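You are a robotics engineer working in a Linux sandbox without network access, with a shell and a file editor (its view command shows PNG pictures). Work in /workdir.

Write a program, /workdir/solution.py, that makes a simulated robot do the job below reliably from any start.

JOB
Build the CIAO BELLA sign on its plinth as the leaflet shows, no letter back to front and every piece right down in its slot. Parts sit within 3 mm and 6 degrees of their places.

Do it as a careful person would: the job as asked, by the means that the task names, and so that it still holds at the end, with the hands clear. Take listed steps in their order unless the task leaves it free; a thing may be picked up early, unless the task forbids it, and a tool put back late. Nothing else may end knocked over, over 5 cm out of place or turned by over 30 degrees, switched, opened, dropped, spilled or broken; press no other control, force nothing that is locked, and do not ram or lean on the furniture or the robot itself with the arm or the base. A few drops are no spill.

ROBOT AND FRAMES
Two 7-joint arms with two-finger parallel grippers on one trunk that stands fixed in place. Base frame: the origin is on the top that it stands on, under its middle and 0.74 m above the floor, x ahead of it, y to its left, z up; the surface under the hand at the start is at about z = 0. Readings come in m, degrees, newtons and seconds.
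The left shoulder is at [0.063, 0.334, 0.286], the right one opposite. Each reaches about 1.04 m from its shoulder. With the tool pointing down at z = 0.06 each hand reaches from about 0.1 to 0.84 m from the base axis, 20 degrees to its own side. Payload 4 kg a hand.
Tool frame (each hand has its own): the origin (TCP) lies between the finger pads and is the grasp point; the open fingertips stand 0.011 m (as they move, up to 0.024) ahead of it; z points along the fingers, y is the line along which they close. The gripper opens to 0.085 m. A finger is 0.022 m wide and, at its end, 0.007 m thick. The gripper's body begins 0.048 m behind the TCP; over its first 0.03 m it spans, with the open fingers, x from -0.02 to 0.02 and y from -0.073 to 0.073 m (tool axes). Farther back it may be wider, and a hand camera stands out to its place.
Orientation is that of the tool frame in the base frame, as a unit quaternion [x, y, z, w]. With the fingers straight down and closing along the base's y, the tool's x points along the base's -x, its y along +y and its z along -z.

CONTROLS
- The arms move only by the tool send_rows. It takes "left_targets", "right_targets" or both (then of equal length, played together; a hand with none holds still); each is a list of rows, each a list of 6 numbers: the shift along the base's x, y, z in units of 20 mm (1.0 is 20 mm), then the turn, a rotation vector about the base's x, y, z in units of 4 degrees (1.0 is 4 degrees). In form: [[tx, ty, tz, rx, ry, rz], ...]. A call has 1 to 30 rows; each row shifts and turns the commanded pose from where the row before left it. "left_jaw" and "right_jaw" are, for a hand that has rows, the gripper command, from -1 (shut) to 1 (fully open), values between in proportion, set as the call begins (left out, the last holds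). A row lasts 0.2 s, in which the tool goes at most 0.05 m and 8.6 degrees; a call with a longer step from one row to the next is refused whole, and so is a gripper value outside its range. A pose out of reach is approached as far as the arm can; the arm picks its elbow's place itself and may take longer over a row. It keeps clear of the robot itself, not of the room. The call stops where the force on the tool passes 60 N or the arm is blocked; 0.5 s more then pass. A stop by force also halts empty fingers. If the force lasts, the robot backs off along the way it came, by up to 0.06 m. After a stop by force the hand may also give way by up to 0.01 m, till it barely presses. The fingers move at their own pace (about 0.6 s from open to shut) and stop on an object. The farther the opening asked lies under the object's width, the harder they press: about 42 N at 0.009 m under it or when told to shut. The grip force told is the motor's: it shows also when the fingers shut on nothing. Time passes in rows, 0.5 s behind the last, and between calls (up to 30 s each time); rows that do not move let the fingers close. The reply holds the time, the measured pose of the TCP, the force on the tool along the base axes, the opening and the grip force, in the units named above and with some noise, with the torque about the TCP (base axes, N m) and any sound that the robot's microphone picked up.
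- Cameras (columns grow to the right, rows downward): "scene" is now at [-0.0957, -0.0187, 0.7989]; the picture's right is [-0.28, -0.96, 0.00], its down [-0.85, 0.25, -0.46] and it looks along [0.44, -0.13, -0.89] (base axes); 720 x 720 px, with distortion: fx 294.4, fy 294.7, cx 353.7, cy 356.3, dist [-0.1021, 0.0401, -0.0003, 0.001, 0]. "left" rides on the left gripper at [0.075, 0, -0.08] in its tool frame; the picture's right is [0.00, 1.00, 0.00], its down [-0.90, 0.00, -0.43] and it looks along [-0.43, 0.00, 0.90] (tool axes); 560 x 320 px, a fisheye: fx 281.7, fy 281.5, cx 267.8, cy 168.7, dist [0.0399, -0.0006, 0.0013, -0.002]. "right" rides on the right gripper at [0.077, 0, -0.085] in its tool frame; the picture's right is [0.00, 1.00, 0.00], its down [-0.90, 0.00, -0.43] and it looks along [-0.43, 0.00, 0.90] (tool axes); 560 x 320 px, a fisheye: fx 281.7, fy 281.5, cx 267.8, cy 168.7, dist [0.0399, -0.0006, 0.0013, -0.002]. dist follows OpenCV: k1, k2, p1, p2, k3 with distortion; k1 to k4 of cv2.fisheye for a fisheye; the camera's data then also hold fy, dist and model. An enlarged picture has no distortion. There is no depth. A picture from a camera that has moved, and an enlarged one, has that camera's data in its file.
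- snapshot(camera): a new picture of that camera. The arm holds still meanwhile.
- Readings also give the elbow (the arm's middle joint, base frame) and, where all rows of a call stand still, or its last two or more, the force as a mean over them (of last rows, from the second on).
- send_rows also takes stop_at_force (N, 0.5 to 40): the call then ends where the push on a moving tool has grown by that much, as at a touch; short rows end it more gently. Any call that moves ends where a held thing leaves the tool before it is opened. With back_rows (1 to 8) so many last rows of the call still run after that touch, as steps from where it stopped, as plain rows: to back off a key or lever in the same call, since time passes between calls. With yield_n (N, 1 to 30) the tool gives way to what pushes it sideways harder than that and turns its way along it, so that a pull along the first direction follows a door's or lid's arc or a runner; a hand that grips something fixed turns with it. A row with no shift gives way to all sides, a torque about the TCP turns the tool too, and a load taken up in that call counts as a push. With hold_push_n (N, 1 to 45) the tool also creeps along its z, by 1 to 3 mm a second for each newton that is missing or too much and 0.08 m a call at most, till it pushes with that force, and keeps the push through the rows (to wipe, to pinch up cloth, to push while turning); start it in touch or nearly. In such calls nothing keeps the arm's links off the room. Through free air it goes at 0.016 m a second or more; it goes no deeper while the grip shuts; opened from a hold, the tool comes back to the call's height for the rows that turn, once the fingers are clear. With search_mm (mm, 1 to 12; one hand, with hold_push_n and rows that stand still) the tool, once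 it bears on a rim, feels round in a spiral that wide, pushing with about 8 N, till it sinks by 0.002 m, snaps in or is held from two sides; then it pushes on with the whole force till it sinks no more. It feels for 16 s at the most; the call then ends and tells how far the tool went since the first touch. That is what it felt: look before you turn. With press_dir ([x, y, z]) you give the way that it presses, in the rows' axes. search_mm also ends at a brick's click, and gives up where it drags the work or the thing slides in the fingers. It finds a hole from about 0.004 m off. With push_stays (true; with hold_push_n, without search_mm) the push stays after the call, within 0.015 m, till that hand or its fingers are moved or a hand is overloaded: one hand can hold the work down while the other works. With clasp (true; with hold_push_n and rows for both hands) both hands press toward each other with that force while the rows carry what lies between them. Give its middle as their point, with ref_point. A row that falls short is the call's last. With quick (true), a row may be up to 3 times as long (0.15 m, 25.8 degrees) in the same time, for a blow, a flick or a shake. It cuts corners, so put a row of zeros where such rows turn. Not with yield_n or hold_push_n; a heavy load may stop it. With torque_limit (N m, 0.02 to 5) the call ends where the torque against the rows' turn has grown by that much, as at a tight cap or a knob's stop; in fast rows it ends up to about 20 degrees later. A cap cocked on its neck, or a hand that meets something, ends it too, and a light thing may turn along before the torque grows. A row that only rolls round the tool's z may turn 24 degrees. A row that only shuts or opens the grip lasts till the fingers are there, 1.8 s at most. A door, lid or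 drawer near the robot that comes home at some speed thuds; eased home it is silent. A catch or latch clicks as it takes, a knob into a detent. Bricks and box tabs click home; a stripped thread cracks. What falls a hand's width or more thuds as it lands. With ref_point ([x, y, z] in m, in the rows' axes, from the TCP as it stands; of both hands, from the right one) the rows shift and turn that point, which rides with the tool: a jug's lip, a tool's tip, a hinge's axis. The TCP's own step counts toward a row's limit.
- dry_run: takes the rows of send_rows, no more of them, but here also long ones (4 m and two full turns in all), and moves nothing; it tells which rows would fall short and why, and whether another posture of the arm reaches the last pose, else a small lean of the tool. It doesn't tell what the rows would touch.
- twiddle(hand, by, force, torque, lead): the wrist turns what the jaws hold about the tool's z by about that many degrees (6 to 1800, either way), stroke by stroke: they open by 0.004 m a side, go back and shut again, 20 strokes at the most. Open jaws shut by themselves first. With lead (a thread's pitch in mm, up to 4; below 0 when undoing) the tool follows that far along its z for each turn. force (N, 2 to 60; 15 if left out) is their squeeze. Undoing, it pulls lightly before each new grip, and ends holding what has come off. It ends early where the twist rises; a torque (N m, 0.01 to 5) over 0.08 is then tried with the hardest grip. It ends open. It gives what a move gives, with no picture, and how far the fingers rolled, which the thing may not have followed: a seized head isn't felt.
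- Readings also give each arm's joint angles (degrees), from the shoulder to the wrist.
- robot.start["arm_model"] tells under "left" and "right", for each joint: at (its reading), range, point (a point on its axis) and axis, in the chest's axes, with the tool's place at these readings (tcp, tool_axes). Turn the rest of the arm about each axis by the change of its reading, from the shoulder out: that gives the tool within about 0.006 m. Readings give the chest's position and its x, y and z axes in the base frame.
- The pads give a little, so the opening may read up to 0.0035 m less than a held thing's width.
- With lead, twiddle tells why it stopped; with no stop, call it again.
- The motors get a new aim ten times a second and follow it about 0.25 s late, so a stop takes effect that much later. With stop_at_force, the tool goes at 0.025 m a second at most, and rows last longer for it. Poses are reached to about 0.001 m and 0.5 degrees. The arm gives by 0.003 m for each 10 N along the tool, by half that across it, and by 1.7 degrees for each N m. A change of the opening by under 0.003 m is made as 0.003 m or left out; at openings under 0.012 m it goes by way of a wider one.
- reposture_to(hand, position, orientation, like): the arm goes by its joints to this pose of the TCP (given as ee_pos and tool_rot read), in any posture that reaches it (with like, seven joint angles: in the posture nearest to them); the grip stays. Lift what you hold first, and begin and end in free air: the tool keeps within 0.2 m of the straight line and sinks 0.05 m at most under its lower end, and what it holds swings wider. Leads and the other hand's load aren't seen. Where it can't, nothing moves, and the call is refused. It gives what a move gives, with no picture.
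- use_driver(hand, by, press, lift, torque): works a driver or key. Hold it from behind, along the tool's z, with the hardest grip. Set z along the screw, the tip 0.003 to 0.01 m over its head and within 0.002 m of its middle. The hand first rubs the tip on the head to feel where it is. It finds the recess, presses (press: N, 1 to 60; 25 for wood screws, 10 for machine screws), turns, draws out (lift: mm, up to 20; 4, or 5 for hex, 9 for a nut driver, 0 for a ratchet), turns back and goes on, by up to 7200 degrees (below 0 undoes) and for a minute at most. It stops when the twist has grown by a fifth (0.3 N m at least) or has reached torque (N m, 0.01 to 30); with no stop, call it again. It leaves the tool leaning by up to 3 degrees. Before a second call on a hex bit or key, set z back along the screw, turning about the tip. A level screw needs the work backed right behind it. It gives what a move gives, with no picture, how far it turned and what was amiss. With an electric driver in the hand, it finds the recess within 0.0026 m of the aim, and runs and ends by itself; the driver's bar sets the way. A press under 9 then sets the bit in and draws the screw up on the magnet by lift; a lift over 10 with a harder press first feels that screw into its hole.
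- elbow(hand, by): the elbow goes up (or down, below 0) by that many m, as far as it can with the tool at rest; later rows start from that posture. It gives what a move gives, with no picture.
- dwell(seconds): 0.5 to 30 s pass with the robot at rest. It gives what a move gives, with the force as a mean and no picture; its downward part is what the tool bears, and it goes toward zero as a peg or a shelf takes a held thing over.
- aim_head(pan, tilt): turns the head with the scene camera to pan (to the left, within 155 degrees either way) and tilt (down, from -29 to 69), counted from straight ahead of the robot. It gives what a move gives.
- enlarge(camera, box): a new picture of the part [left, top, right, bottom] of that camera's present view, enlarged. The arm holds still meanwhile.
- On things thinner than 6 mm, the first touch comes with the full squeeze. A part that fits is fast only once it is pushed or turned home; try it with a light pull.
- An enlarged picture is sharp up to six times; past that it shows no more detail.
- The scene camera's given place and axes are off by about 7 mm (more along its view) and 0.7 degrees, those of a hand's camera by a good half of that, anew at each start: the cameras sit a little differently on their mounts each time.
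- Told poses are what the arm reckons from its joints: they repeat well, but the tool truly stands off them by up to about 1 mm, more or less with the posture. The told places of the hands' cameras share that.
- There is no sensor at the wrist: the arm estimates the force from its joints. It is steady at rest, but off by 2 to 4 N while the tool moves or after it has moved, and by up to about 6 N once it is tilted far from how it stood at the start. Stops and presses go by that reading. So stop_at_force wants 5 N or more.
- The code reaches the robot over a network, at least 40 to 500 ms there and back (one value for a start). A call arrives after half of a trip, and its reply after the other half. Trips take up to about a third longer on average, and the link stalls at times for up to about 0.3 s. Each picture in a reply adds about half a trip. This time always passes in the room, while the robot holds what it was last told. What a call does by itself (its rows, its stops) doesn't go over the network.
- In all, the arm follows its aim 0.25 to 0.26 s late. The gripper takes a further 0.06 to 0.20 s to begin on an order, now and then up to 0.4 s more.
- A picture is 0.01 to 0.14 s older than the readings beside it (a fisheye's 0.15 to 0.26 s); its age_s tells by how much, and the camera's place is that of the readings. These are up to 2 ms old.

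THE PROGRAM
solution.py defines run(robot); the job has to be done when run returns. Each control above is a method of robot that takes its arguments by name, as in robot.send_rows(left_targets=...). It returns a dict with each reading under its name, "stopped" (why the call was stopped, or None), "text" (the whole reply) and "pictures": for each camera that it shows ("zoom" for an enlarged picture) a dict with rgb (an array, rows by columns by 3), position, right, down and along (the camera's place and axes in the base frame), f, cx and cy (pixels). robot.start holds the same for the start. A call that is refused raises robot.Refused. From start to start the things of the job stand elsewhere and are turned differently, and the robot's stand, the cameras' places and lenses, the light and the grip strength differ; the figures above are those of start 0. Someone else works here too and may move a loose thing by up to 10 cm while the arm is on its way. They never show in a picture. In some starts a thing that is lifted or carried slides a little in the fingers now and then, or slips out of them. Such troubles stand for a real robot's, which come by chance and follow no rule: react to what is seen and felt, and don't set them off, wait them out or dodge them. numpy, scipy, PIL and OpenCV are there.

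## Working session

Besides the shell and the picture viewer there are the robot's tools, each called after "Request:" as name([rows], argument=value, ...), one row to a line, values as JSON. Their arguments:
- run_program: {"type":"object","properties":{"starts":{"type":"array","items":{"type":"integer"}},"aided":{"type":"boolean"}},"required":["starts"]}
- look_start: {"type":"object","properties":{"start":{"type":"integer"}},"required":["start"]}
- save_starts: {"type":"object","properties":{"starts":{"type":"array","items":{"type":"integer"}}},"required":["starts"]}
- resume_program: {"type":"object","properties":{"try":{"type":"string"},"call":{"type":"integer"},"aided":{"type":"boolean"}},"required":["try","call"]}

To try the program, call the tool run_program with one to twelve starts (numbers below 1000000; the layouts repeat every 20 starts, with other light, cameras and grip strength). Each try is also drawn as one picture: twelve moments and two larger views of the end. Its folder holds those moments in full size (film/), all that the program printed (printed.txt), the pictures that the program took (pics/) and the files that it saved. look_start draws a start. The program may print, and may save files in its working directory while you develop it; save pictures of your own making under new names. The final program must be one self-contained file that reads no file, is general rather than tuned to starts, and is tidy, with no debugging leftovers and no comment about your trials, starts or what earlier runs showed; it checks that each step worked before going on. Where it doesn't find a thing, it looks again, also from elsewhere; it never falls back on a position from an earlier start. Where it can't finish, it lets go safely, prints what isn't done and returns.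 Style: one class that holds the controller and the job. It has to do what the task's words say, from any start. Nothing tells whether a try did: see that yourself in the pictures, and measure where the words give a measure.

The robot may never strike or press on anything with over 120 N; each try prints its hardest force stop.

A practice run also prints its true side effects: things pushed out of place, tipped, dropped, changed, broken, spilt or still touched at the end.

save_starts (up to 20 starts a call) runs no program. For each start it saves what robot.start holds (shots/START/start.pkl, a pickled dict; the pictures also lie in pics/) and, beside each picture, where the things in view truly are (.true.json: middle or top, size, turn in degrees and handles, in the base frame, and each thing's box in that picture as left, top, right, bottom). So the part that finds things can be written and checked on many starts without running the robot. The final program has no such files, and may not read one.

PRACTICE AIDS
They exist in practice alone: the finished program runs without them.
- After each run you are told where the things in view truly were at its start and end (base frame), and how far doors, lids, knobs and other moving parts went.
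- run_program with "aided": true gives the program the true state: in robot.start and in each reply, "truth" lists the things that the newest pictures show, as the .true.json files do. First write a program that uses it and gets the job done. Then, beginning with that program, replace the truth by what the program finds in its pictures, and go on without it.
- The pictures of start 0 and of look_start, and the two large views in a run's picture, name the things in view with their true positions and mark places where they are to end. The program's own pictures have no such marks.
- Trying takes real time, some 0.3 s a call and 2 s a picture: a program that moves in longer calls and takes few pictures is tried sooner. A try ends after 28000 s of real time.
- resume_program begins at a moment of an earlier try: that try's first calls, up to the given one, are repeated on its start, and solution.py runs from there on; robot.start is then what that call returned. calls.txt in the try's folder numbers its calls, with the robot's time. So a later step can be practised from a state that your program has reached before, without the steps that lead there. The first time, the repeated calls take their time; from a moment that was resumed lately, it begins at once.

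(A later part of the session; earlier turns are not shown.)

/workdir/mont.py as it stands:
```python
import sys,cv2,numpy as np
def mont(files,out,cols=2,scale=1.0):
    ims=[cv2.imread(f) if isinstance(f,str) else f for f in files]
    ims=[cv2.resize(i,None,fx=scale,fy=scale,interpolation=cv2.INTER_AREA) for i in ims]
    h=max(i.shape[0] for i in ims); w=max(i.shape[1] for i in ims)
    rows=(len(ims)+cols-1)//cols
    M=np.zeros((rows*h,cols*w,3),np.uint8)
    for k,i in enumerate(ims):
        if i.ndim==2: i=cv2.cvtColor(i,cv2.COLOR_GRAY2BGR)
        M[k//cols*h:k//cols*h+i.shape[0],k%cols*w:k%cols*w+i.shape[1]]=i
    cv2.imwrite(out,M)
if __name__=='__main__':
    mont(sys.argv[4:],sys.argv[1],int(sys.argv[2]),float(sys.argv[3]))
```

```bash
cd /workdir && cat build.sh && wc -l src/* dev/harness.py dev/off.py && cat src/a_geom.py
```

```text
#!/bin/bash
# build.sh          -> solution.py (final) and dev/sol.py
# build.sh dev [f]  -> solution.py with the harness (and an experiment file) appended
cd /workdir
cat src/[a-z]_*.py > dev/sol.py
if [ "$1" = dev ]; then cat dev/sol.py dev/harness.py $2 > solution.py; elif [ "$1" = final ]; then cp dev/sol.py solution.py; fi
  528 src/a_geom.py
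  273 src/b_motion.py
  323 src/c_vision.py
  184 src/d_search.py
   99 src/e_plan.py
  196 src/f_job.py
  111 dev/harness.py
   63 dev/off.py
 1777 total
"""Builds the CIAO BELLA sign: each piece is found by its shape and set in its slot.

Poses are 4 x 4 matrices in metres. The frame of a piece, and that of the plinth, has x along
the reading direction, y to the back and z up; a piece's origin is the underside of its foot.
"""
from collections import Counter
from contextlib import suppress
from itertools import islice, pairwise, product
from types import SimpleNamespace

import cv2
import numpy as np
from numpy.linalg import inv, norm
from scipy.linalg import block_diag
from scipy.ndimage import gaussian_filter1d
from scipy.spatial.transform import Rotation

MM = 1e-3
HANDS = ("left", "right")
IDENTITY = np.eye(4)

# The leaflet's steps in their order, as (piece, (step of the plinth, slot from the left)).
LEAFLET_ORDER = (
    ("pink B", ("low", 0)), ("pink E", ("low", 1)),
    ("pink L", ("low", 2)), ("pink L", ("low", 3)), ("pink A", ("low", 4)),
    ("blue C", ("high", 1)), ("blue I", ("high", 2)),
    ("blue A", ("high", 3)), ("blue O", ("high", 4)),
    ("yellow lemon", ("high", 0)), ("yellow lemon", ("high", 5)),
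)
KINDS = Counter(kind for kind, _ in LEAFLET_ORDER)

# Sizes of the kit.
PLINTH_HALF = (0.185, 0.057)
RISER_Y = 0.001
STEPS = {"low": (5, -0.033, 0.026), "high": (6, 0.029, 0.092)}  # slots, their y, their z
SLOT_PITCH = 0.058
SLOT_HALF = (0.0122, 0.0062)
TAB = 0.016
THICKNESS = 0.016
FOOT = (0.05, 0.018, 0.006)
HOLDER_HALF, HOLDER_TOP = (0.105, 0.06), 0.022
LEAFLET_HALF, LEAFLET_LENGTH, LEAFLET_LEAN = 0.21, 0.297, 27

# Vision.
COLOURS = {  # ranges of hue, each with the least saturation
    "pink": [(-32, 11, 0.3)], "blue": [(195, 250, 0.33)],
    "yellow": [(36, 62, 0.78), (60, 150, 0.36)], "wood": [(17, 42, 0.36)]}
PIECE_COLOURS = ("pink", "blue", "yellow")
CLEAR_DOUBT, SURE_DOUBT, LOST_DOUBT = 0.17, 0.35, 0.5  # how much pictures speak against a piece
RELIEF_CELL = 0.00025

# The hand and the arm.
PINCH = 0.012  # from the TCP to the part of the pads that holds a piece
PAD_HALF = 0.011
APPROACH = 0.06  # how far over its grasp a hand stops to look
ARRIVAL, HOVER = 0.096, 0.046  # the same for a piece over its place
SPARE = 0.013  # how much wider than a piece the fingers open
FULL_OPENING = 0.085
LINK_RADIUS = 0.048
JOINT_LOW = np.array([-150, -60, -1, 14, -150, 12, -160])
JOINT_HIGH = np.array([150, 100, 1, 143, 150, 113, 160])


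def require(condition, trouble):
    if not condition:
        raise RuntimeError(trouble)


# Poses.

def shift(x=0.0, y=0.0, z=0.0):
    pose = np.eye(4)
    pose[:3, 3] = x, y, z
    return pose


def turn(axis, degrees):
    i, j = {"x": (1, 2), "y": (2, 0), "z": (0, 1)}[axis]
    cos, sin = np.cos(np.radians(degrees)), np.sin(np.radians(degrees))
    pose = np.eye(4)
    pose[i, i], pose[i, j], pose[j, i], pose[j, j] = cos, -sin, sin, cos
    return pose


def frame(origin, rotation):
    pose = shift(*origin)
    pose[:3, :3] = rotation
    return pose


def from_twist(twist):
    return frame(twist[:3], Rotation.from_rotvec(twist[3:]).as_matrix())


def to_twist(pose):
    return np.r_[pose[:3, 3], Rotation.from_matrix(pose[:3, :3]).as_rotvec()]


def apart(a, b):
    """The distance (m) and the angle (degrees) between two poses."""
    twist = to_twist(inv(a) @ b)
    return norm(twist[:3]), np.degrees(norm(twist[3:]))


def blend(a, b, share):
    return a @ from_twist(share * to_twist(inv(a) @ b))


def line(start, end, stride=0.04):
    """Poses on the straight way to an end, each no more than a row from the last."""
    distance, angle = apart(start, end)
    count = int(max(distance / stride, angle / 8)) + 1
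    return [blend(start, end, share) for share in np.arange(1, count + 1) / count]


def moved(pose, points):
    return np.asarray(points) @ pose[:3, :3].T + pose[:3, 3]


def unit(vectors):
    return vectors / np.maximum(norm(vectors, axis=-1, keepdims=True), 1e-12)


def ramp(values, zero, one):
    return np.clip((values - zero) / (one - zero), 0, 1)


def lean(pose):
    """How far the z of a pose is from upright, in degrees."""
    return np.degrees(np.arccos(np.clip(pose[2, 2], -1, 1)))


def heading(pose):
    return np.degrees(np.arctan2(pose[1, 0], pose[0, 0]))


def backed(tool, distance):
    """A tool pose drawn up as steeply as it can be without shifting the fingers sideways."""
    return shift(*distance * unit((0, 0, 1) - tool[2, 1] * tool[:3, 1])) @ tool


def ball(centre, radius):
    return centre + radius * unit(np.array(list(product((-1, 0, 1), repeat=3))))


def subset(table, keep):
    return SimpleNamespace(**{name: rows[keep] for name, rows in vars(table).items()})


# Solids are boxes with rounded edges: (pose, half sizes, radius).

def box(pose, low, high):
    low, high = np.array(low), np.array(high)
    return pose @ shift(*(low + high) / 2), (high - low) / 2, 0.0


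def rod(a, b, radius):
    a, b = np.array(a, float), np.array(b, float)
    rotation = Rotation.align_vectors([b - a], [[0, 0, 1]])[0].as_matrix()
    return frame((a + b) / 2, rotation), np.array([0, 0, norm(b - a) / 2]), radius


def placed(pose, solids):
    return [(pose @ own, half, radius) for own, half, radius in solids]


def stacked(solids):
    poses, halves, radii = (np.array(part) for part in zip(*solids))
    return SimpleNamespace(into=inv(poses), half=halves, radius=radii)


def within(stack, points):
    """The points in the frame of each solid of a stack, as solids by axes by points."""
    return stack.into[:, :3, :3] @ points.T + stack.into[:, :3, 3:]


def distances(stack, points):
    """How far each point is from each solid, below zero inside."""
    beyond = np.abs(within(stack, points)) - stack.half[..., None]
    outside = np.sqrt(np.sum(np.maximum(beyond, 0) ** 2, axis=1))
    return outside + np.minimum(beyond.max(axis=1), 0) - stack.radius[:, None]


def least_gap(stack, points):
    """The least distance of points from solids, told up to 0.03 m."""
    middle = points.mean(axis=0)
    near = distances(stack, middle[None])[:, 0] < norm(points - middle, axis=1).max() + 0.03
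    return distances(subset(stack, near), points).min(initial=0.03)


def hidden(solids, points, eye):
    """Which points have a solid between themselves and the eye."""
    stack = stacked(solids)
    start = within(stack, points)
    ray = within(stack, eye[None]) - start + 1e-12
    half = (stack.half + stack.radius[:, None])[..., None]
    a, b = (-half - start) / ray, (half - start) / ray
    enter, leave = np.minimum(a, b).max(axis=1), np.maximum(a, b).min(axis=1)
    return ((enter < leave) & (leave > 0) & (enter < 1)).any(axis=0)


def skin(solids, spacing):
    """Points on the faces of boxes."""
    points = []
    for pose, half, _ in solids:
        axes = [np.linspace(-1, 1, int(np.ceil(2 * h / spacing)) + 1) for h in half]
        grid = np.array(list(product(*axes)))
        points.append(moved(pose, grid[np.abs(grid).max(axis=1) == 1] * half))
    return np.vstack(points)


# The gripper and its grasps.

def fingertip(opening):
    """How far the fingertips stand ahead of the TCP."""
    return np.sqrt(0.057 ** 2 - (opening / 2 - 0.005) ** 2) - 0.032


def finger_solids(opening):
    """Both fingers with their linkage, in the tool frame."""
    pad, tip = opening / 2, fingertip(opening)
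    hinge, knuckle = (pad + 0.0075, tip - 0.044), (pad + 0.0255, tip - 0.051)
    links = ((hinge, (0.0127, -0.076), 0.02), (hinge, knuckle, 0.0135),
             (knuckle, (0.06, -0.061 - 0.3 * opening), 0.0135))
    finger = [box(IDENTITY, (-PAD_HALF, pad, tip - 0.0375), (PAD_HALF, pad + 0.007, tip)),
              box(IDENTITY, (-0.008, pad + 0.007, tip - 0.042), (0.008, pad + 0.0125, tip - 0.006))]
    for (y0, z0), (y1, z1), width in links:
        along = shift(0, y0, z0) @ turn("x", np.degrees(np.arctan2(z1 - z0, y1 - y0)))
        length = np.hypot(y1 - y0, z1 - z0)
        finger.append(box(along, (-width, -0.005, -0.006), (width, length + 0.005, 0.006)))
    return finger + placed(turn("z", 180), finger)


def hand_solids(opening):
    """The gripper in the tool frame; its last five solids are the wrist and the cameras."""
    return finger_solids(opening) + [
        box(IDENTITY, (-0.015, -0.02, -0.065), (0.015, 0.02, -0.047)),
        box(IDENTITY, (-0.015, -0.04, -0.1), (0.015, 0.04, -0.065)),
        box(IDENTITY, (-0.036, -0.036, -0.17), (0.036, 0.036, -0.095)),
        box(IDENTITY, (-0.053, -0.016, -0.12), (-0.03, 0.016, -0.08)),
        box(IDENTITY, (0.036, -0.045, -0.167), (0.077, 0.045, -0.127)),
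        box(IDENTITY, (0.036, -0.008, -0.122), (0.07, 0.008, -0.1)),
        box(shift(0.081, 0, -0.098) @ turn("y", -25), (-0.014, -0.016, -0.013),
            (0.014, 0.016, 0.011)),
    ]


def both_ways(pose, width, cost):
    """The two grasps at a tool pose in a piece's frame, with the camera on either side."""
    return [SimpleNamespace(pose=pose @ turn("z", flip), width=width, cost=cost)
            for flip in (0, 180)]


def face_grasps(pinch):
    """Grasps of the two faces of a piece from above: those that suit a slot."""
    for tilt in (0, 12, -12, 22, -22, 32, -32, 42, -42, 52, -52):
        pose = shift(*pinch) @ turn("y", tilt) @ turn("x", 180) @ shift(z=-PINCH)
        yield from both_ways(pose, THICKNESS, abs(tilt) / (30 if tilt > 0 else 20))


def foot_grasps():
    """Grasps of a foot by its ends or its faces, with which a fallen piece can be righted."""
    length, thickness, height = FOOT
    for side, tilt in product((-1, 1), (35, 45, 55)):
        corner = shift(0, -side * 0.004, height) @ turn("x", 180 - side * tilt)
        pose = corner @ shift(0, -side * PAD_HALF, -fingertip(length)) @ turn("z", 90)
        yield from both_ways(pose, length, 2 + abs(tilt - 45) / 30)
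    for end, tilt in product((-1, 1), (40, 55, 90, 135, 180)):
        pose = shift(end * 0.013, 0, 0.007) @ turn("y", end * tilt) @ turn("x", 180)
        yield from both_ways(pose @ shift(z=-PINCH), thickness, 2.5)


def rim_grasps(rim):
    """Grasps of a lying piece from straight above, wherever its rim has two opposite spots."""
    for angle in range(0, 180, 15):
        along, _, aside = moved(turn("y", -angle), rim).T
        for offset in np.arange(aside.min() - 0.007, aside.max() + 0.008, 0.005):
            pad, lane = (np.abs(aside - offset) < PAD_HALF + margin for margin in (0, 0.0025))
            low, high = along[pad].min(), along[pad].max()
            a, b = (aside[pad & (np.abs(along - end) < 0.4 * MM)] for end in (low, high))
            overlap = min(a.max(), b.max()) - max(a.min(), b.min())
            if (overlap > -0.08 * (high - low) and np.ptp(along[lane]) < high - low + 0.003 < 0.07
                    and max(np.abs(a - offset).min(), np.abs(b - offset).min()) < 0.008):
                for side in (-1, 1):
                    pose = (turn("y", angle) @ shift((low + high) / 2, 0, offset)
                            @ turn("x", side * 90) @ turn("z", 90)
                            @ shift(z=0.004 - fingertip(high - low)))
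                    yield from both_ways(pose, high - low, 2 + 3 * ramp(overlap, 0.004, -0.002))


# The shapes of the kit.

def arc(x, z, rx, rz, start, end):
    angles = np.radians(np.linspace(start, end, int(abs(end - start) / 15) + 2))
    return list(zip(x + rx * np.cos(angles), z + rz * np.sin(angles)))


def mirrored(outline):
    return [(-x, z) for x, z in reversed(outline)]


def drawings():
    """The faces of the pieces in mm over the foot: their parts as (half thickness, outline,
    holes), whether they read the same from behind, and where the fingers take them."""
    half_a = [(9, 11.4), (11.8, 0), (23.3, 0), (7.7, 58)]
    half_i = [(13, 0), (13, 11), (5.5, 11), (5.5, 47), (13, 47), (13, 58)]
    half_lemon = ([(7, 0)] + arc(0, 18, 21, 17, -70.5, -13) + [(24.3, 16.1), (26, 18), (24.3, 19.9)]
                  + arc(0, 18, 21, 17, 13, 84))
    leaf = [(9.8, 33), (14.5, 37.3), (17.8, 43.2), (18.8, 50.6), (11.6, 48.9), (5.8, 45),
            (2, 39.8), (0.7, 34.9)]
    bowls = arc(2.5, 18, 18, 18, -90, 48) + arc(1.2, 41.5, 16.5, 16.5, -33, 90)
    return {
        "A": ([(8, half_a + mirrored(half_a), [(-5.6, 23), (0, 45), (5.6, 23)])], True, (0, 38)),
        "B": ([(8, [(-19.5, 58), (-19.5, 0)] + bowls,
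                [(-8.5, 11), (-8.5, 25)] + arc(2.5, 18, 7, 7, 90, -90),
                [(-8.5, 36), (-8.5, 47)] + arc(1.2, 41.5, 5.5, 5.5, 90, -90))], False, (-5, 39)),
        "C": ([(8, arc(3, 29, 23.5, 29, 50, 310) + arc(3, 29, 12.5, 18, 305, 55))],
              False, (-8, 40)),
        "E": ([(8, [(-18, 0), (18, 0), (18, 11), (-7, 11), (-7, 24), (13, 24), (13, 35), (-7, 35),
                    (-7, 47), (18, 47), (18, 58), (-18, 58)])], False, (-7, 39)),
        "I": ([(8, half_i + mirrored(half_i))], True, (0, 39)),
        "L": ([(8, [(-18, 0), (18, 0), (18, 11), (-7, 11), (-7, 58), (-18, 58)])],
              False, (-12.5, 39)),
        "O": ([(8, arc(0, 29, 22.5, 29, 0, 360)[1:], arc(0, 29, 11.5, 18, 360, 0)[1:])],
              True, (0, 42)),
        "lemon": ([(8, half_lemon + mirrored(half_lemon)), (6, leaf), (6, mirrored(leaf))],
                  True, (0, 22)),
    }


def edge_points(a, b, spacing):
    count = max(1, round(norm(b - a) / spacing))
    return a + (b - a) * ((np.arange(count) + 0.5) / count)[:, None]


def edge_table(edges):
    """Joins edges into arrays with a row for each point. An edge is (points, its direction,
    the normals of its two faces, the direction away from the body)."""
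    names = ("point", "along", "first", "second", "away")
    return SimpleNamespace(**{
        name: np.vstack([np.broadcast_to(edge[i], edge[0].shape) for edge in edges])
        for i, name in enumerate(names)})


def prism_edges(half, loop):
    """The edges that a loop in x and z makes when it is drawn out along y."""
    across = np.array([0.0, 1.0, 0.0])
    corners = np.insert(loop, 1, 0, axis=1)
    along = unit(np.roll(corners, -1, axis=0) - corners)
    outward = np.cross(across, along)
    for i, (a, b) in enumerate(zip(corners, np.roll(corners, -1, axis=0))):
        for side in (across, -across):
            points = edge_points(a, b, 3 * MM) + side * half
            yield points, along[i], outward[i], side, outward[i] + side
        if outward[i - 1] @ along[i] < 0:
            ridge = edge_points(a - across * half, a + across * half, 3 * MM)
            yield ridge, across, outward[i - 1], outward[i], outward[i - 1] + outward[i]


def inside(relief, points):
    """Which points lie in a piece, given the map of its half thickness over x and z."""
    cells = np.rint((points[..., ::2] + 0.04) / RELIEF_CELL).astype(int).clip(0, len(relief) - 1)
    return np.abs(points[..., 1]) < relief[cells[..., 1], cells[..., 0]]


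def piece_model(parts, symmetric, pinch):
    """All that vision and planning need to know of one shape."""
    foot = (8.85, [(-24.85, -5.9), (24.85, -5.9), (24.85, 0), (-24.85, 0)])
    prisms = [(half * MM, [np.array(loop) * MM + (0, FOOT[2]) for loop in loops])
              for half, *loops in parts + [foot]]
    relief = np.zeros((480, 480))
    for half, loops in prisms:
        cells = [np.rint((loop + 0.04) / RELIEF_CELL).astype(np.int32) for loop in loops]
        relief = np.maximum(relief, cv2.fillPoly(np.zeros_like(relief), cells, half - 0.3 * MM))
    edges = edge_table([edge for half, loops in prisms for loop in loops
                        for edge in prism_edges(half, loop)])
    covered = inside(relief, edges.point + 0.6 * MM * edges.first - 0.5 * MM * edges.second)
    tab = np.array([(-0.012, 0), (-0.012, -TAB), (0.012, -TAB), (0.012, 0)])
    outlines = [loops[0] for _, loops in prisms] + [tab]
    rim = np.insert(np.vstack([edge_points(a, b, 0.5 * MM) for loop in outlines
                               for a, b in zip(loop, np.roll(loop, -1, axis=0))]), 1, 0, axis=1)
    body = rim[rim[:, 2] > FOOT[2] + MM]
    solids = [box(IDENTITY, (body[:, 0].min(), -THICKNESS / 2, FOOT[2]),
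                  (body[:, 0].max(), THICKNESS / 2, body[:, 2].max())),
              box(IDENTITY, np.multiply(FOOT, (-0.5, -0.5, 0)), np.multiply(FOOT, (0.5, 0.5, 1))),
              box(IDENTITY, (-0.012, -0.006, -TAB), (0.012, 0.006, 0))]
    faces = list(face_grasps(np.array([pinch[0] * MM, 0, pinch[1] * MM + FOOT[2]])))
    return SimpleNamespace(
        prisms=prisms, edges=subset(edges, ~covered), relief=cv2.erode(relief, np.ones((5, 5))),
        solids=solids, skin=skin(solids, 0.01), symmetric=symmetric,
        hull=np.vstack([edges.point, skin(solids[1:], 1)]),
        middle=np.array([0, 0, body[:, 2].max() / 2]), face_grasps=faces,
        other_grasps=[*foot_grasps(), *rim_grasps(rim)])


def rested(model, pose, height=0.0):
    """A pose of a piece, shifted up or down till its lowest point is at a height."""
    return shift(z=height - moved(pose, model.hull)[:, 2].min()) @ pose


def turned(model, a, b):
    """The angle between two poses of a piece, which may look the same from behind."""
    return min(apart(a, b @ turn("z", flip))[1] for flip in (0, 180)[:1 + model.symmetric])


def slot_pose(step, index):
    count, y, z = STEPS[step]
    return shift((index - (count - 1) / 2) * SLOT_PITCH, y, z)


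def plinth_model():
    """The plinth's solids, the edges of its top faces and slots, and pairs of points on and
    beside it of which the first looks whiter."""
    length, depth = PLINTH_HALF
    up, edges, solids, pairs = np.array([0.0, 0.0, 1.0]), [], [], []

    def rectangle(middle, half, spacing, sides, sign):
        corners = middle + np.array([(-1, -1, 0), (1, -1, 0), (1, 1, 0), (-1, 1, 0)]) * (*half, 0)
        for i in sides:
            a, b = corners[i], corners[(i + 1) % 4]
            away = sign * np.cross(unit(b - a), up)
            edges.append((edge_points(a, b, spacing), unit(b - a), away, up, away))

    for step, front, back, sides in (("low", -depth, RISER_Y, (0, 1, 3)),
                                     ("high", RISER_Y, depth, (1, 2, 3))):
        count, y, z = STEPS[step]
        solids.append(box(IDENTITY, (-length, front, 0), (length, back, z)))
        rectangle(np.array([0, (front + back) / 2, z]), (length, (back - front) / 2),
                  8 * MM, sides, 1)
        for index in range(count):
            slot = slot_pose(step, index)[:3, 3]
            rectangle(slot, SLOT_HALF, 3 * MM, range(4), -1)
            pairs += [(slot + (side * 0.018, 0, 0), slot + (side * 0.007, 0, 0))
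                      for side in (-1, 1)]
        pairs += [((side * (length - 0.005), y + dy, z), (side * (length + 0.01), y + dy, z))
                  for side in (-1, 1) for dy in (-0.012, 0.012)]
    for x in np.linspace(-0.174, 0.174, 7):
        pairs += [((x, depth - 0.005, STEPS["high"][2]), (x, depth + 0.006, STEPS["high"][2])),
                  ((x, 0.005 - depth, STEPS["low"][2]), (x, -depth - 0.012, 0))]
    return SimpleNamespace(edges=edge_table(edges), solids=solids, pairs=np.array(pairs),
                           relief=None)


def holder_pairs():
    """Pairs of points just within and just without the border of a holder's top."""
    length, depth = HOLDER_HALF
    pairs = []
    for side in (-1, 1):
        pairs += [[(x, side * (depth + offset), HOLDER_TOP) for offset in (-0.005, 0.006)]
                  for x in np.linspace(-0.095, 0.095, 9)]
        pairs += [[(side * (length + offset), y, HOLDER_TOP) for offset in (-0.005, 0.006)]
                  for y in np.linspace(-0.05, 0.05, 6)]
    return np.array(pairs)


def leaflet_pairs():
    """Pairs of points just within and just without the border of the leaning leaflet."""
    pairs = [((side * (LEAFLET_HALF - 0.005), 0, z), (side * (LEAFLET_HALF + 0.007), 0, z))
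             for side in (-1, 1) for z in np.linspace(0.02, LEAFLET_LENGTH - 0.02, 8)]
    for x in np.linspace(-0.19, 0.19, 8):
        pairs += [((x, 0, 0.006), (x, 0, -0.008)),
                  ((x, 0, LEAFLET_LENGTH - 0.006), (x, 0, LEAFLET_LENGTH + 0.008))]
    return moved(turn("x", -LEAFLET_LEAN), pairs)


# Estimates and pictures.

def error(millimetres, degrees):
    """The expected error of a pose along and about its three axes."""
    return np.r_[np.ones(3) * millimetres * MM, np.radians(np.ones(3) * degrees)]


def estimate(pose, expected_error, pivot=IDENTITY, **more):
    """A pose that pictures may correct, by about an error in a pivot frame that rides on it."""
    lever = np.eye(6)
    lever[:3, 3:] = np.cross(pivot[:3, 3], np.eye(3))
    weight = block_diag(pivot[:3, :3].T, pivot[:3, :3].T) @ lever / expected_error[:, None]
    return SimpleNamespace(pose=pose, prior=pose, weight=weight, **more)


def expect(thing, pose, expected_error, pivot=IDENTITY):
    vars(thing).update(vars(estimate(pose, expected_error, pivot)))


def told_pose(picture):
    axes = np.column_stack([picture["right"], picture["down"], picture["along"]])
    return frame(picture["position"], Rotation.from_matrix(axes).as_matrix())


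def to_pixels(view, points):
    """Where an undistorted picture shows points that are given in the camera's frame."""
    return points[..., :2] / np.maximum(points[..., 2:], 1e-3) * view.f + view.centre


def to_rays(view, pixels):
    return np.insert((pixels - view.centre) / view.f, 2, 1, axis=-1)


def sampled(image, pixels, outside=0.0):
    return cv2.remap(image, pixels.astype(np.float32), None, cv2.INTER_LINEAR,
                     borderValue=(outside,) * 3)


def colour_share(rgb, colour):
    """How surely each pixel has one of the colours of the job, from 0 to 1."""
    hue, saturation, value = cv2.split(cv2.cvtColor(rgb, cv2.COLOR_RGB2HSV))
    share = 0
    for low, high, palest in COLOURS[colour]:
        off = np.abs((hue - (low + high) / 2 + 180) % 360 - 180) - (high - low) / 2
        share = np.maximum(share, ramp(off, 4, -4) * ramp(saturation, palest - 0.05, palest + 0.05))
    return (share * ramp(value, 12, 24)).astype(np.float32)


def silhouette(model, to_camera, view, size):
    """The pixels that the coloured part of a piece covers."""
    image = np.zeros((size, size), np.uint8)
    for half, loops in model.prisms:
        faces = [[np.rint(16 * to_pixels(view, moved(to_camera, np.insert(loop, 1, y, axis=1))))
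                  .astype(np.int32) for loop in loops] for y in (-half, half)]
        cv2.fillPoly(image, faces[0], 1, shift=4)
        for front, back in zip(*faces):
            for wall in np.stack([front, np.roll(front, 1, 0), np.roll(back, 1, 0), back], axis=1):
                cv2.fillConvexPoly(image, wall, 1, shift=4)
    return image


def grown(mask, pixels):
    return cv2.dilate(mask, cv2.getStructuringElement(cv2.MORPH_ELLIPSE, (2 * pixels + 1,) * 2))
```

```bash
cd /workdir && cat src/b_motion.py
```

```text
class SignBuilder:
    """The controller of the two arms and the job that they do."""

    def __init__(self, robot):
        self.robot = robot
        self.state = dict(robot.start)
        self.lens = dict(robot.start["pictures"])
        self.aim = {hand: self.tool(hand) for hand in HANDS}
        self.arms = {hand: self.arm_geometry(hand) for hand in HANDS}
        self.camera_mount = {hand: inv(self.tool(hand)) @ told_pose(self.lens[hand])
                             for hand in HANDS}
        self.camera_error = {"left": estimate(np.eye(4), error((4, 4, 9), 0.45)),
                             "right": estimate(np.eye(4), error((4, 4, 9), 0.45)),
                             "scene": estimate(np.eye(4), error((7, 7, 14), 0.7))}
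        self.models = {shape: piece_model(*drawing) for shape, drawing in drawings().items()}
        self.skins = {}
        self.held = {hand: None for hand in HANDS}
        self.table = None
        self.plinth = None
        self.leaflet = None
        self.holders = []
        self.pieces = []

    # ------------------------------------------------------------------ the arms

    def tool(self, hand):
        rotation = Rotation.from_quat(self.state[f"{hand}_tool_rot"]).as_matrix()
        return frame(self.state[f"{hand}_ee_pos"], rotation)

    def joints(self, hand):
        return np.array(self.state[f"{hand}_joint angles"])

    def opening(self, hand):
        return self.state[f"{hand}_gripper_width"]

    def arm_geometry(self, hand):
        model = self.state["arm_model"][hand]
        points = np.array(model["point"])
        shoulder = np.add(self.state["chest position"], (*points[0, :2], points[1, 2]))
        return SimpleNamespace(shoulder=shoulder, side=-np.sign(model["axis"][0][2]),
                               upper=norm(points[3] - points[1]), fore=norm(points[5] - points[3]),
                               wrist=norm(model["tcp"] - points[5]))

    def forward(self, hand, joints):
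        """The tool's pose at these joint angles, and the shoulder, elbow and wrist."""
        arm = self.arms[hand]
        q = joints * (-arm.side, 1, arm.side, 1, arm.side, 1, arm.side)
        elbow = shift(*arm.shoulder) @ turn("z", q[0]) @ turn("y", q[1]) @ shift(z=arm.upper)
        wrist = elbow @ turn("z", q[2]) @ turn("y", q[3]) @ shift(z=arm.fore)
        tool = wrist @ turn("z", q[4]) @ turn("y", q[5]) @ turn("z", q[6] + 180)
        return tool @ shift(z=arm.wrist), np.array([arm.shoulder, elbow[:3, 3], wrist[:3, 3]])

    def posture(self, hand, pose, near=None):
        """The joint angles for a pose with the elbow straight up. With `near` they are unwrapped
        toward those angles; without, None stands for a pose that is not well within reach."""
        arm = self.arms[hand]
        reach = pose[:3, 3] - arm.wrist * pose[:3, 2] - arm.shoulder
        cos = (reach @ reach - arm.upper ** 2 - arm.fore ** 2) / (2 * arm.upper * arm.fore)
        bend = np.arccos(np.clip(cos, -1, 1))
        pitch = (np.arctan2(norm(reach[:2]), reach[2])
                 - np.arctan2(arm.fore * np.sin(bend), arm.upper + arm.fore * np.cos(bend)))
        swing, pitch, bend = np.degrees([np.arctan2(reach[1], reach[0]), pitch, bend])
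        rest = inv(turn("z", swing) @ turn("y", pitch + bend)) @ pose @ turn("z", 180)
        wrist = np.degrees([np.arctan2(rest[1, 2], rest[0, 2]), np.arccos(np.clip(rest[2, 2], -1, 1)),
                            np.arctan2(rest[2, 1], -rest[2, 0])])
        joints = np.r_[-arm.side * swing, pitch, 0, bend, wrist * (arm.side, 1, arm.side)]
        if near is not None:
            joints[6] += 360 * round((near[4] + near[6] - joints[4] - joints[6]) / 360)
            return joints
        return joints if np.all((JOINT_LOW <= joints) & (joints <= JOINT_HIGH)) else None

    def resting(self, hand):
        """The posture in which an arm waits: high and turned out of the other's way."""
        return np.array([-65, 0, 0, 98, 0, 82, np.clip(self.joints(hand)[6], -100, 100)])

    # ------------------------------------------------------------------ what is in the way

    def arm_solids(self, hand, joints):
        tool, (shoulder, elbow, wrist) = self.forward(hand, joints)
        flange = moved(tool, (0, 0, -0.19))
        links = [rod(a, b, LINK_RADIUS) for a, b in ((shoulder, elbow), (elbow, wrist),
                                                      (wrist, flange))]
        swing = shift(*shoulder) @ turn("z", -self.arms[hand].side * joints[0])
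        return links + [box(swing, (-0.046, -0.075, -0.09), (0.046, 0.075, 0.05))]

    def trunk_solids(self):
        bases = [rod(arm.shoulder * (1, 1, 0), arm.shoulder, LINK_RADIUS)
                 for arm in self.arms.values()]
        return bases + [rod((0, 0, 0), (0, 0, 0.09), 0.048), rod((-0.01, 0, 0.1), (-0.1, 0, 0.66), 0.022),
                        box(np.eye(4), (-0.06, -0.03, 0.05), (0.075, 0.03, 0.14))]

    def thing_solids(self, pieces):
        """The plinth, the leaflet and the given pieces."""
        solids = [solid for piece in pieces for solid in placed(piece.pose, piece.model.solids[:2])]
        if self.plinth:
            solids += placed(self.plinth.pose, self.plinth.model.solids)
        if self.leaflet is not None:
            solids.append(box(self.leaflet @ turn("x", -LEAFLET_LEAN), (-LEAFLET_HALF - 0.005, -0.005, 0),
                              (LEAFLET_HALF + 0.005, 0.06, LEAFLET_LENGTH + 0.005)))
        return solids

    def holder_solids(self):
        return [box(pose, (*np.negative(HOLDER_HALF), 0), (*HOLDER_HALF, HOLDER_TOP)) for pose in self.holders]

    def obstacles(self, hand, without=None, other_resting=True):
        """All that a hand has to keep clear of. Till the table has been seen, that is whatever
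        is lower than the leaflet."""
        other = HANDS[hand == "left"]
        world = np.eye(4)
        room = [box(world, (-2, -2, -1), (2, 2, 0 if self.table else LEAFLET_LENGTH))]
        room += self.holder_solids()
        if self.table:
            room += [box(world, (self.table.far, -2, 0), (2, 2, 2)),
                     box(world, (-2, -2, 0), (2, self.table.right - 0.1, 0.28))]
        joints = self.resting(other) if other_resting else self.joints(other)
        robot = self.trunk_solids() + self.arm_solids(other, joints) + [
            box(self.forward(other, joints)[0], (-0.053, -0.074, -0.17), (0.097, 0.074, 0.025))]
        pieces = [piece for piece in self.pieces if piece is not without and piece.grip is None]
        return stacked(room + self.thing_solids(pieces)
                       + [(pose, half, radius + 0.008) for pose, half, radius in robot])

    def clearance(self, hand, pose, opening, obstacles, load=None):
        """The least gap that the hand, its arm and a load (points in the tool frame) leave."""
        key = round(opening, 3)
        if key not in self.skins:
            self.skins[key] = skin(hand_solids(key), 0.011)
        points = moved(pose, self.skins[key] if load is None else np.vstack([self.skins[key], load]))
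        shoulder, elbow, wrist = self.forward(hand, self.posture(hand, pose, np.zeros(7)))[1]
        links = np.vstack([np.linspace(moved(pose, (0, 0, -0.19)), wrist, 4),
                           np.linspace(wrist, elbow, 8)])
        upper_arm = np.clip((points - shoulder) @ unit(elbow - shoulder), 0, None)
        own = norm(points - shoulder - upper_arm[:, None] * unit(elbow - shoulder), axis=1)
        return min(least_gap(obstacles, points), own.min() - LINK_RADIUS - 0.012,
                   distances(obstacles, links).min() - LINK_RADIUS)

    def load(self, hand):
        piece = self.held[hand]
        return None if piece is None else moved(piece.grip, piece.model.skin)

    # ------------------------------------------------------------------ moving

    @staticmethod
    def line(start, end, stride=0.04):
        distance, angle = apart(start, end)
        count = int(max(distance / stride, angle / 8)) + 1
        return [blend(start, end, share) for share in np.arange(1, count + 1) / count]

    def sweep(self, hand, start, end, straight):
        """Poses between two postures, eased at both ends: the tool turns as the joints would
        turn it, and goes either straight or as the joints would take it."""
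        shares = np.linspace(0, 1, 41)
        ends = [self.forward(hand, joints)[0][:3, 3] for joints in (start, end)]

        def at(share):
            pose = self.forward(hand, start + share * (end - start))[0]
            return frame(ends[0] + share * (ends[1] - ends[0]), pose[:3, :3]) if straight else pose

        steps = [apart(a, b) for a, b in itertools.pairwise(map(at, shares))]
        rows = np.r_[0, np.cumsum([max(d / 0.042, a / 7.8, 1e-6) for d, a in steps])]
        pace = np.r_[0.5, np.ones(int(rows[-1])), 0.5]
        return [at(share) for share in np.interp(np.cumsum(pace) / pace.sum() * rows[-1], rows, shares)]

    def route(self, hand, start, joints, goal, opening, obstacles, load=None):
        """The lowest clear way from a pose and its joint angles to a posture, or None."""
        end = self.forward(hand, goal)[0]
        gaps = [self.clearance(hand, pose, opening, obstacles, load) for pose in (start, end)]
        for height in (0, 0.18, 0.21, 0.24, 0.27, 0.31, 0.35, 0.4):
            if 0 < height < min(start[2, 3], end[2, 3]):
                continue
            up, over = (shift(z=max(0, height - pose[2, 3])) @ pose for pose in (start, end))
            rise = self.line(start, up) if height > start[2, 3] else []
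            sink = self.line(over, end) if height > end[2, 3] else []
            if any(self.posture(hand, pose) is None for pose in sink):
                continue
            first = self.posture(hand, up, joints)
            if first[3] < 5:
                continue
            for straight in (True, False):
                across = self.sweep(hand, first, self.posture(hand, over, goal), straight)
                if straight and not all(
                        8 < q[3] < 142 and q[5] > 10 and abs(q[0]) < 150
                        for q in (self.posture(hand, pose, goal) for pose in across)):
                    continue
                path = rise + across + sink
                if self.is_clear(hand, [start] + path, gaps, opening, obstacles, load):
                    return path
        return None

    def is_clear(self, hand, path, end_gaps, opening, obstacles, load):
        """Whether a path keeps a good gap, which may narrow only toward its tight ends."""
        for a, b in itertools.pairwise(path):
            for pose in (blend(a, b, 0.5), b):
                wanted = min([0.018] + [gap - 0.002 + 0.1 * norm((pose - end)[:3, 3])
                                        for gap, end in zip(end_gaps, (path[0], path[-1]))])
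                if self.clearance(hand, pose, opening, obstacles, load) < wanted:
                    return False
        return True

    @staticmethod
    def rows(path):
        return [np.r_[(b[:3, 3] - a[:3, 3]) / 0.02,
                      Rotation.from_matrix(b[:3, :3] @ a[:3, :3].T).as_rotvec(degrees=True) / 4].tolist()
                for a, b in itertools.pairwise(path)]

    def in_reach(self, hand, path):
        """Asks the robot whether it can follow a path from where the hand is."""
        kept = np.unique(np.linspace(0, len(path) - 1, min(len(path), 30)).round().astype(int))
        rows = self.rows([self.aim[hand]] + [path[i] for i in kept])
        return "fall short" not in self.robot.dry_run(**{f"{hand}_targets": rows})["text"]

    def follow(self, hand, path, opening=None, **options):
        """Takes the tool through poses. Returns why it stopped, or None."""
        if opening is not None:
            options[f"{hand}_jaw"] = 2 * opening / FULL_OPENING - 1
        for first in range(0, len(path), 30):
            part = path[first:first + 30]
            options[f"{hand}_targets"] = self.rows([self.aim[hand]] + part)
            reply = self.robot.send_rows(**options)
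            self.state.update(reply)
            measured = self.tool(hand)
            if reply["stopped"] or "hold_push_n" in options or apart(part[-1], measured)[0] > 0.004:
                self.aim[hand] = measured
            else:
                self.aim[hand] = blend(part[-1], measured, 0.3)
            if reply["stopped"]:
                return reply["stopped"]
        return None

    def slide(self, hand, pose, stride=0.03, **options):
        return self.follow(hand, self.line(self.aim[hand], pose, stride), **options)

    def set_opening(self, hand, opening):
        self.follow(hand, [self.aim[hand]] * 3, opening)

    def reposture(self, hand, goal):
        pose = self.forward(hand, goal)[0]
        try:
            reply = self.robot.reposture_to(
                hand=hand, position=pose[:3, 3].tolist(), like=goal.tolist(),
                orientation=Rotation.from_matrix(pose[:3, :3]).as_quat().tolist())
        except self.robot.Refused:
            return False
        self.state.update(reply)
        self.aim[hand] = self.tool(hand)
        return not reply["stopped"]

    def travel(self, hand, goal, opening=None):
        """Takes an arm clear of everything to a posture. Returns whether it got there."""
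        width = max(self.opening(hand), opening or 0)
        path = self.route(hand, self.aim[hand], self.joints(hand), goal, width,
                          self.obstacles(hand, other_resting=False), self.load(hand))
        if path is None:
            return False
        if not self.in_reach(hand, path):
            upright = self.posture(hand, self.aim[hand])
            if upright is None or not self.reposture(hand, upright) or not self.in_reach(hand, path):
                return False
        if self.follow(hand, path, opening):
            return False
        if abs(self.joints(hand)[2]) > 30 or abs(self.joints(hand)[6]) > 168:
            self.reposture(hand, goal)
        return apart(self.tool(hand), path[-1])[0] < 0.005

    def rest(self, hand):
        """Takes an arm to where it waits. Returns whether it is there."""
        goal = self.resting(hand)
        return apart(self.tool(hand), self.forward(hand, goal)[0])[0] < 0.03 or self.travel(hand, goal)

    def send(self, hand, goal, opening=None):
        """Takes one arm to a posture after the other has made room."""
        return self.rest(HANDS[hand == "left"]) and self.travel(hand, goal, opening)
```

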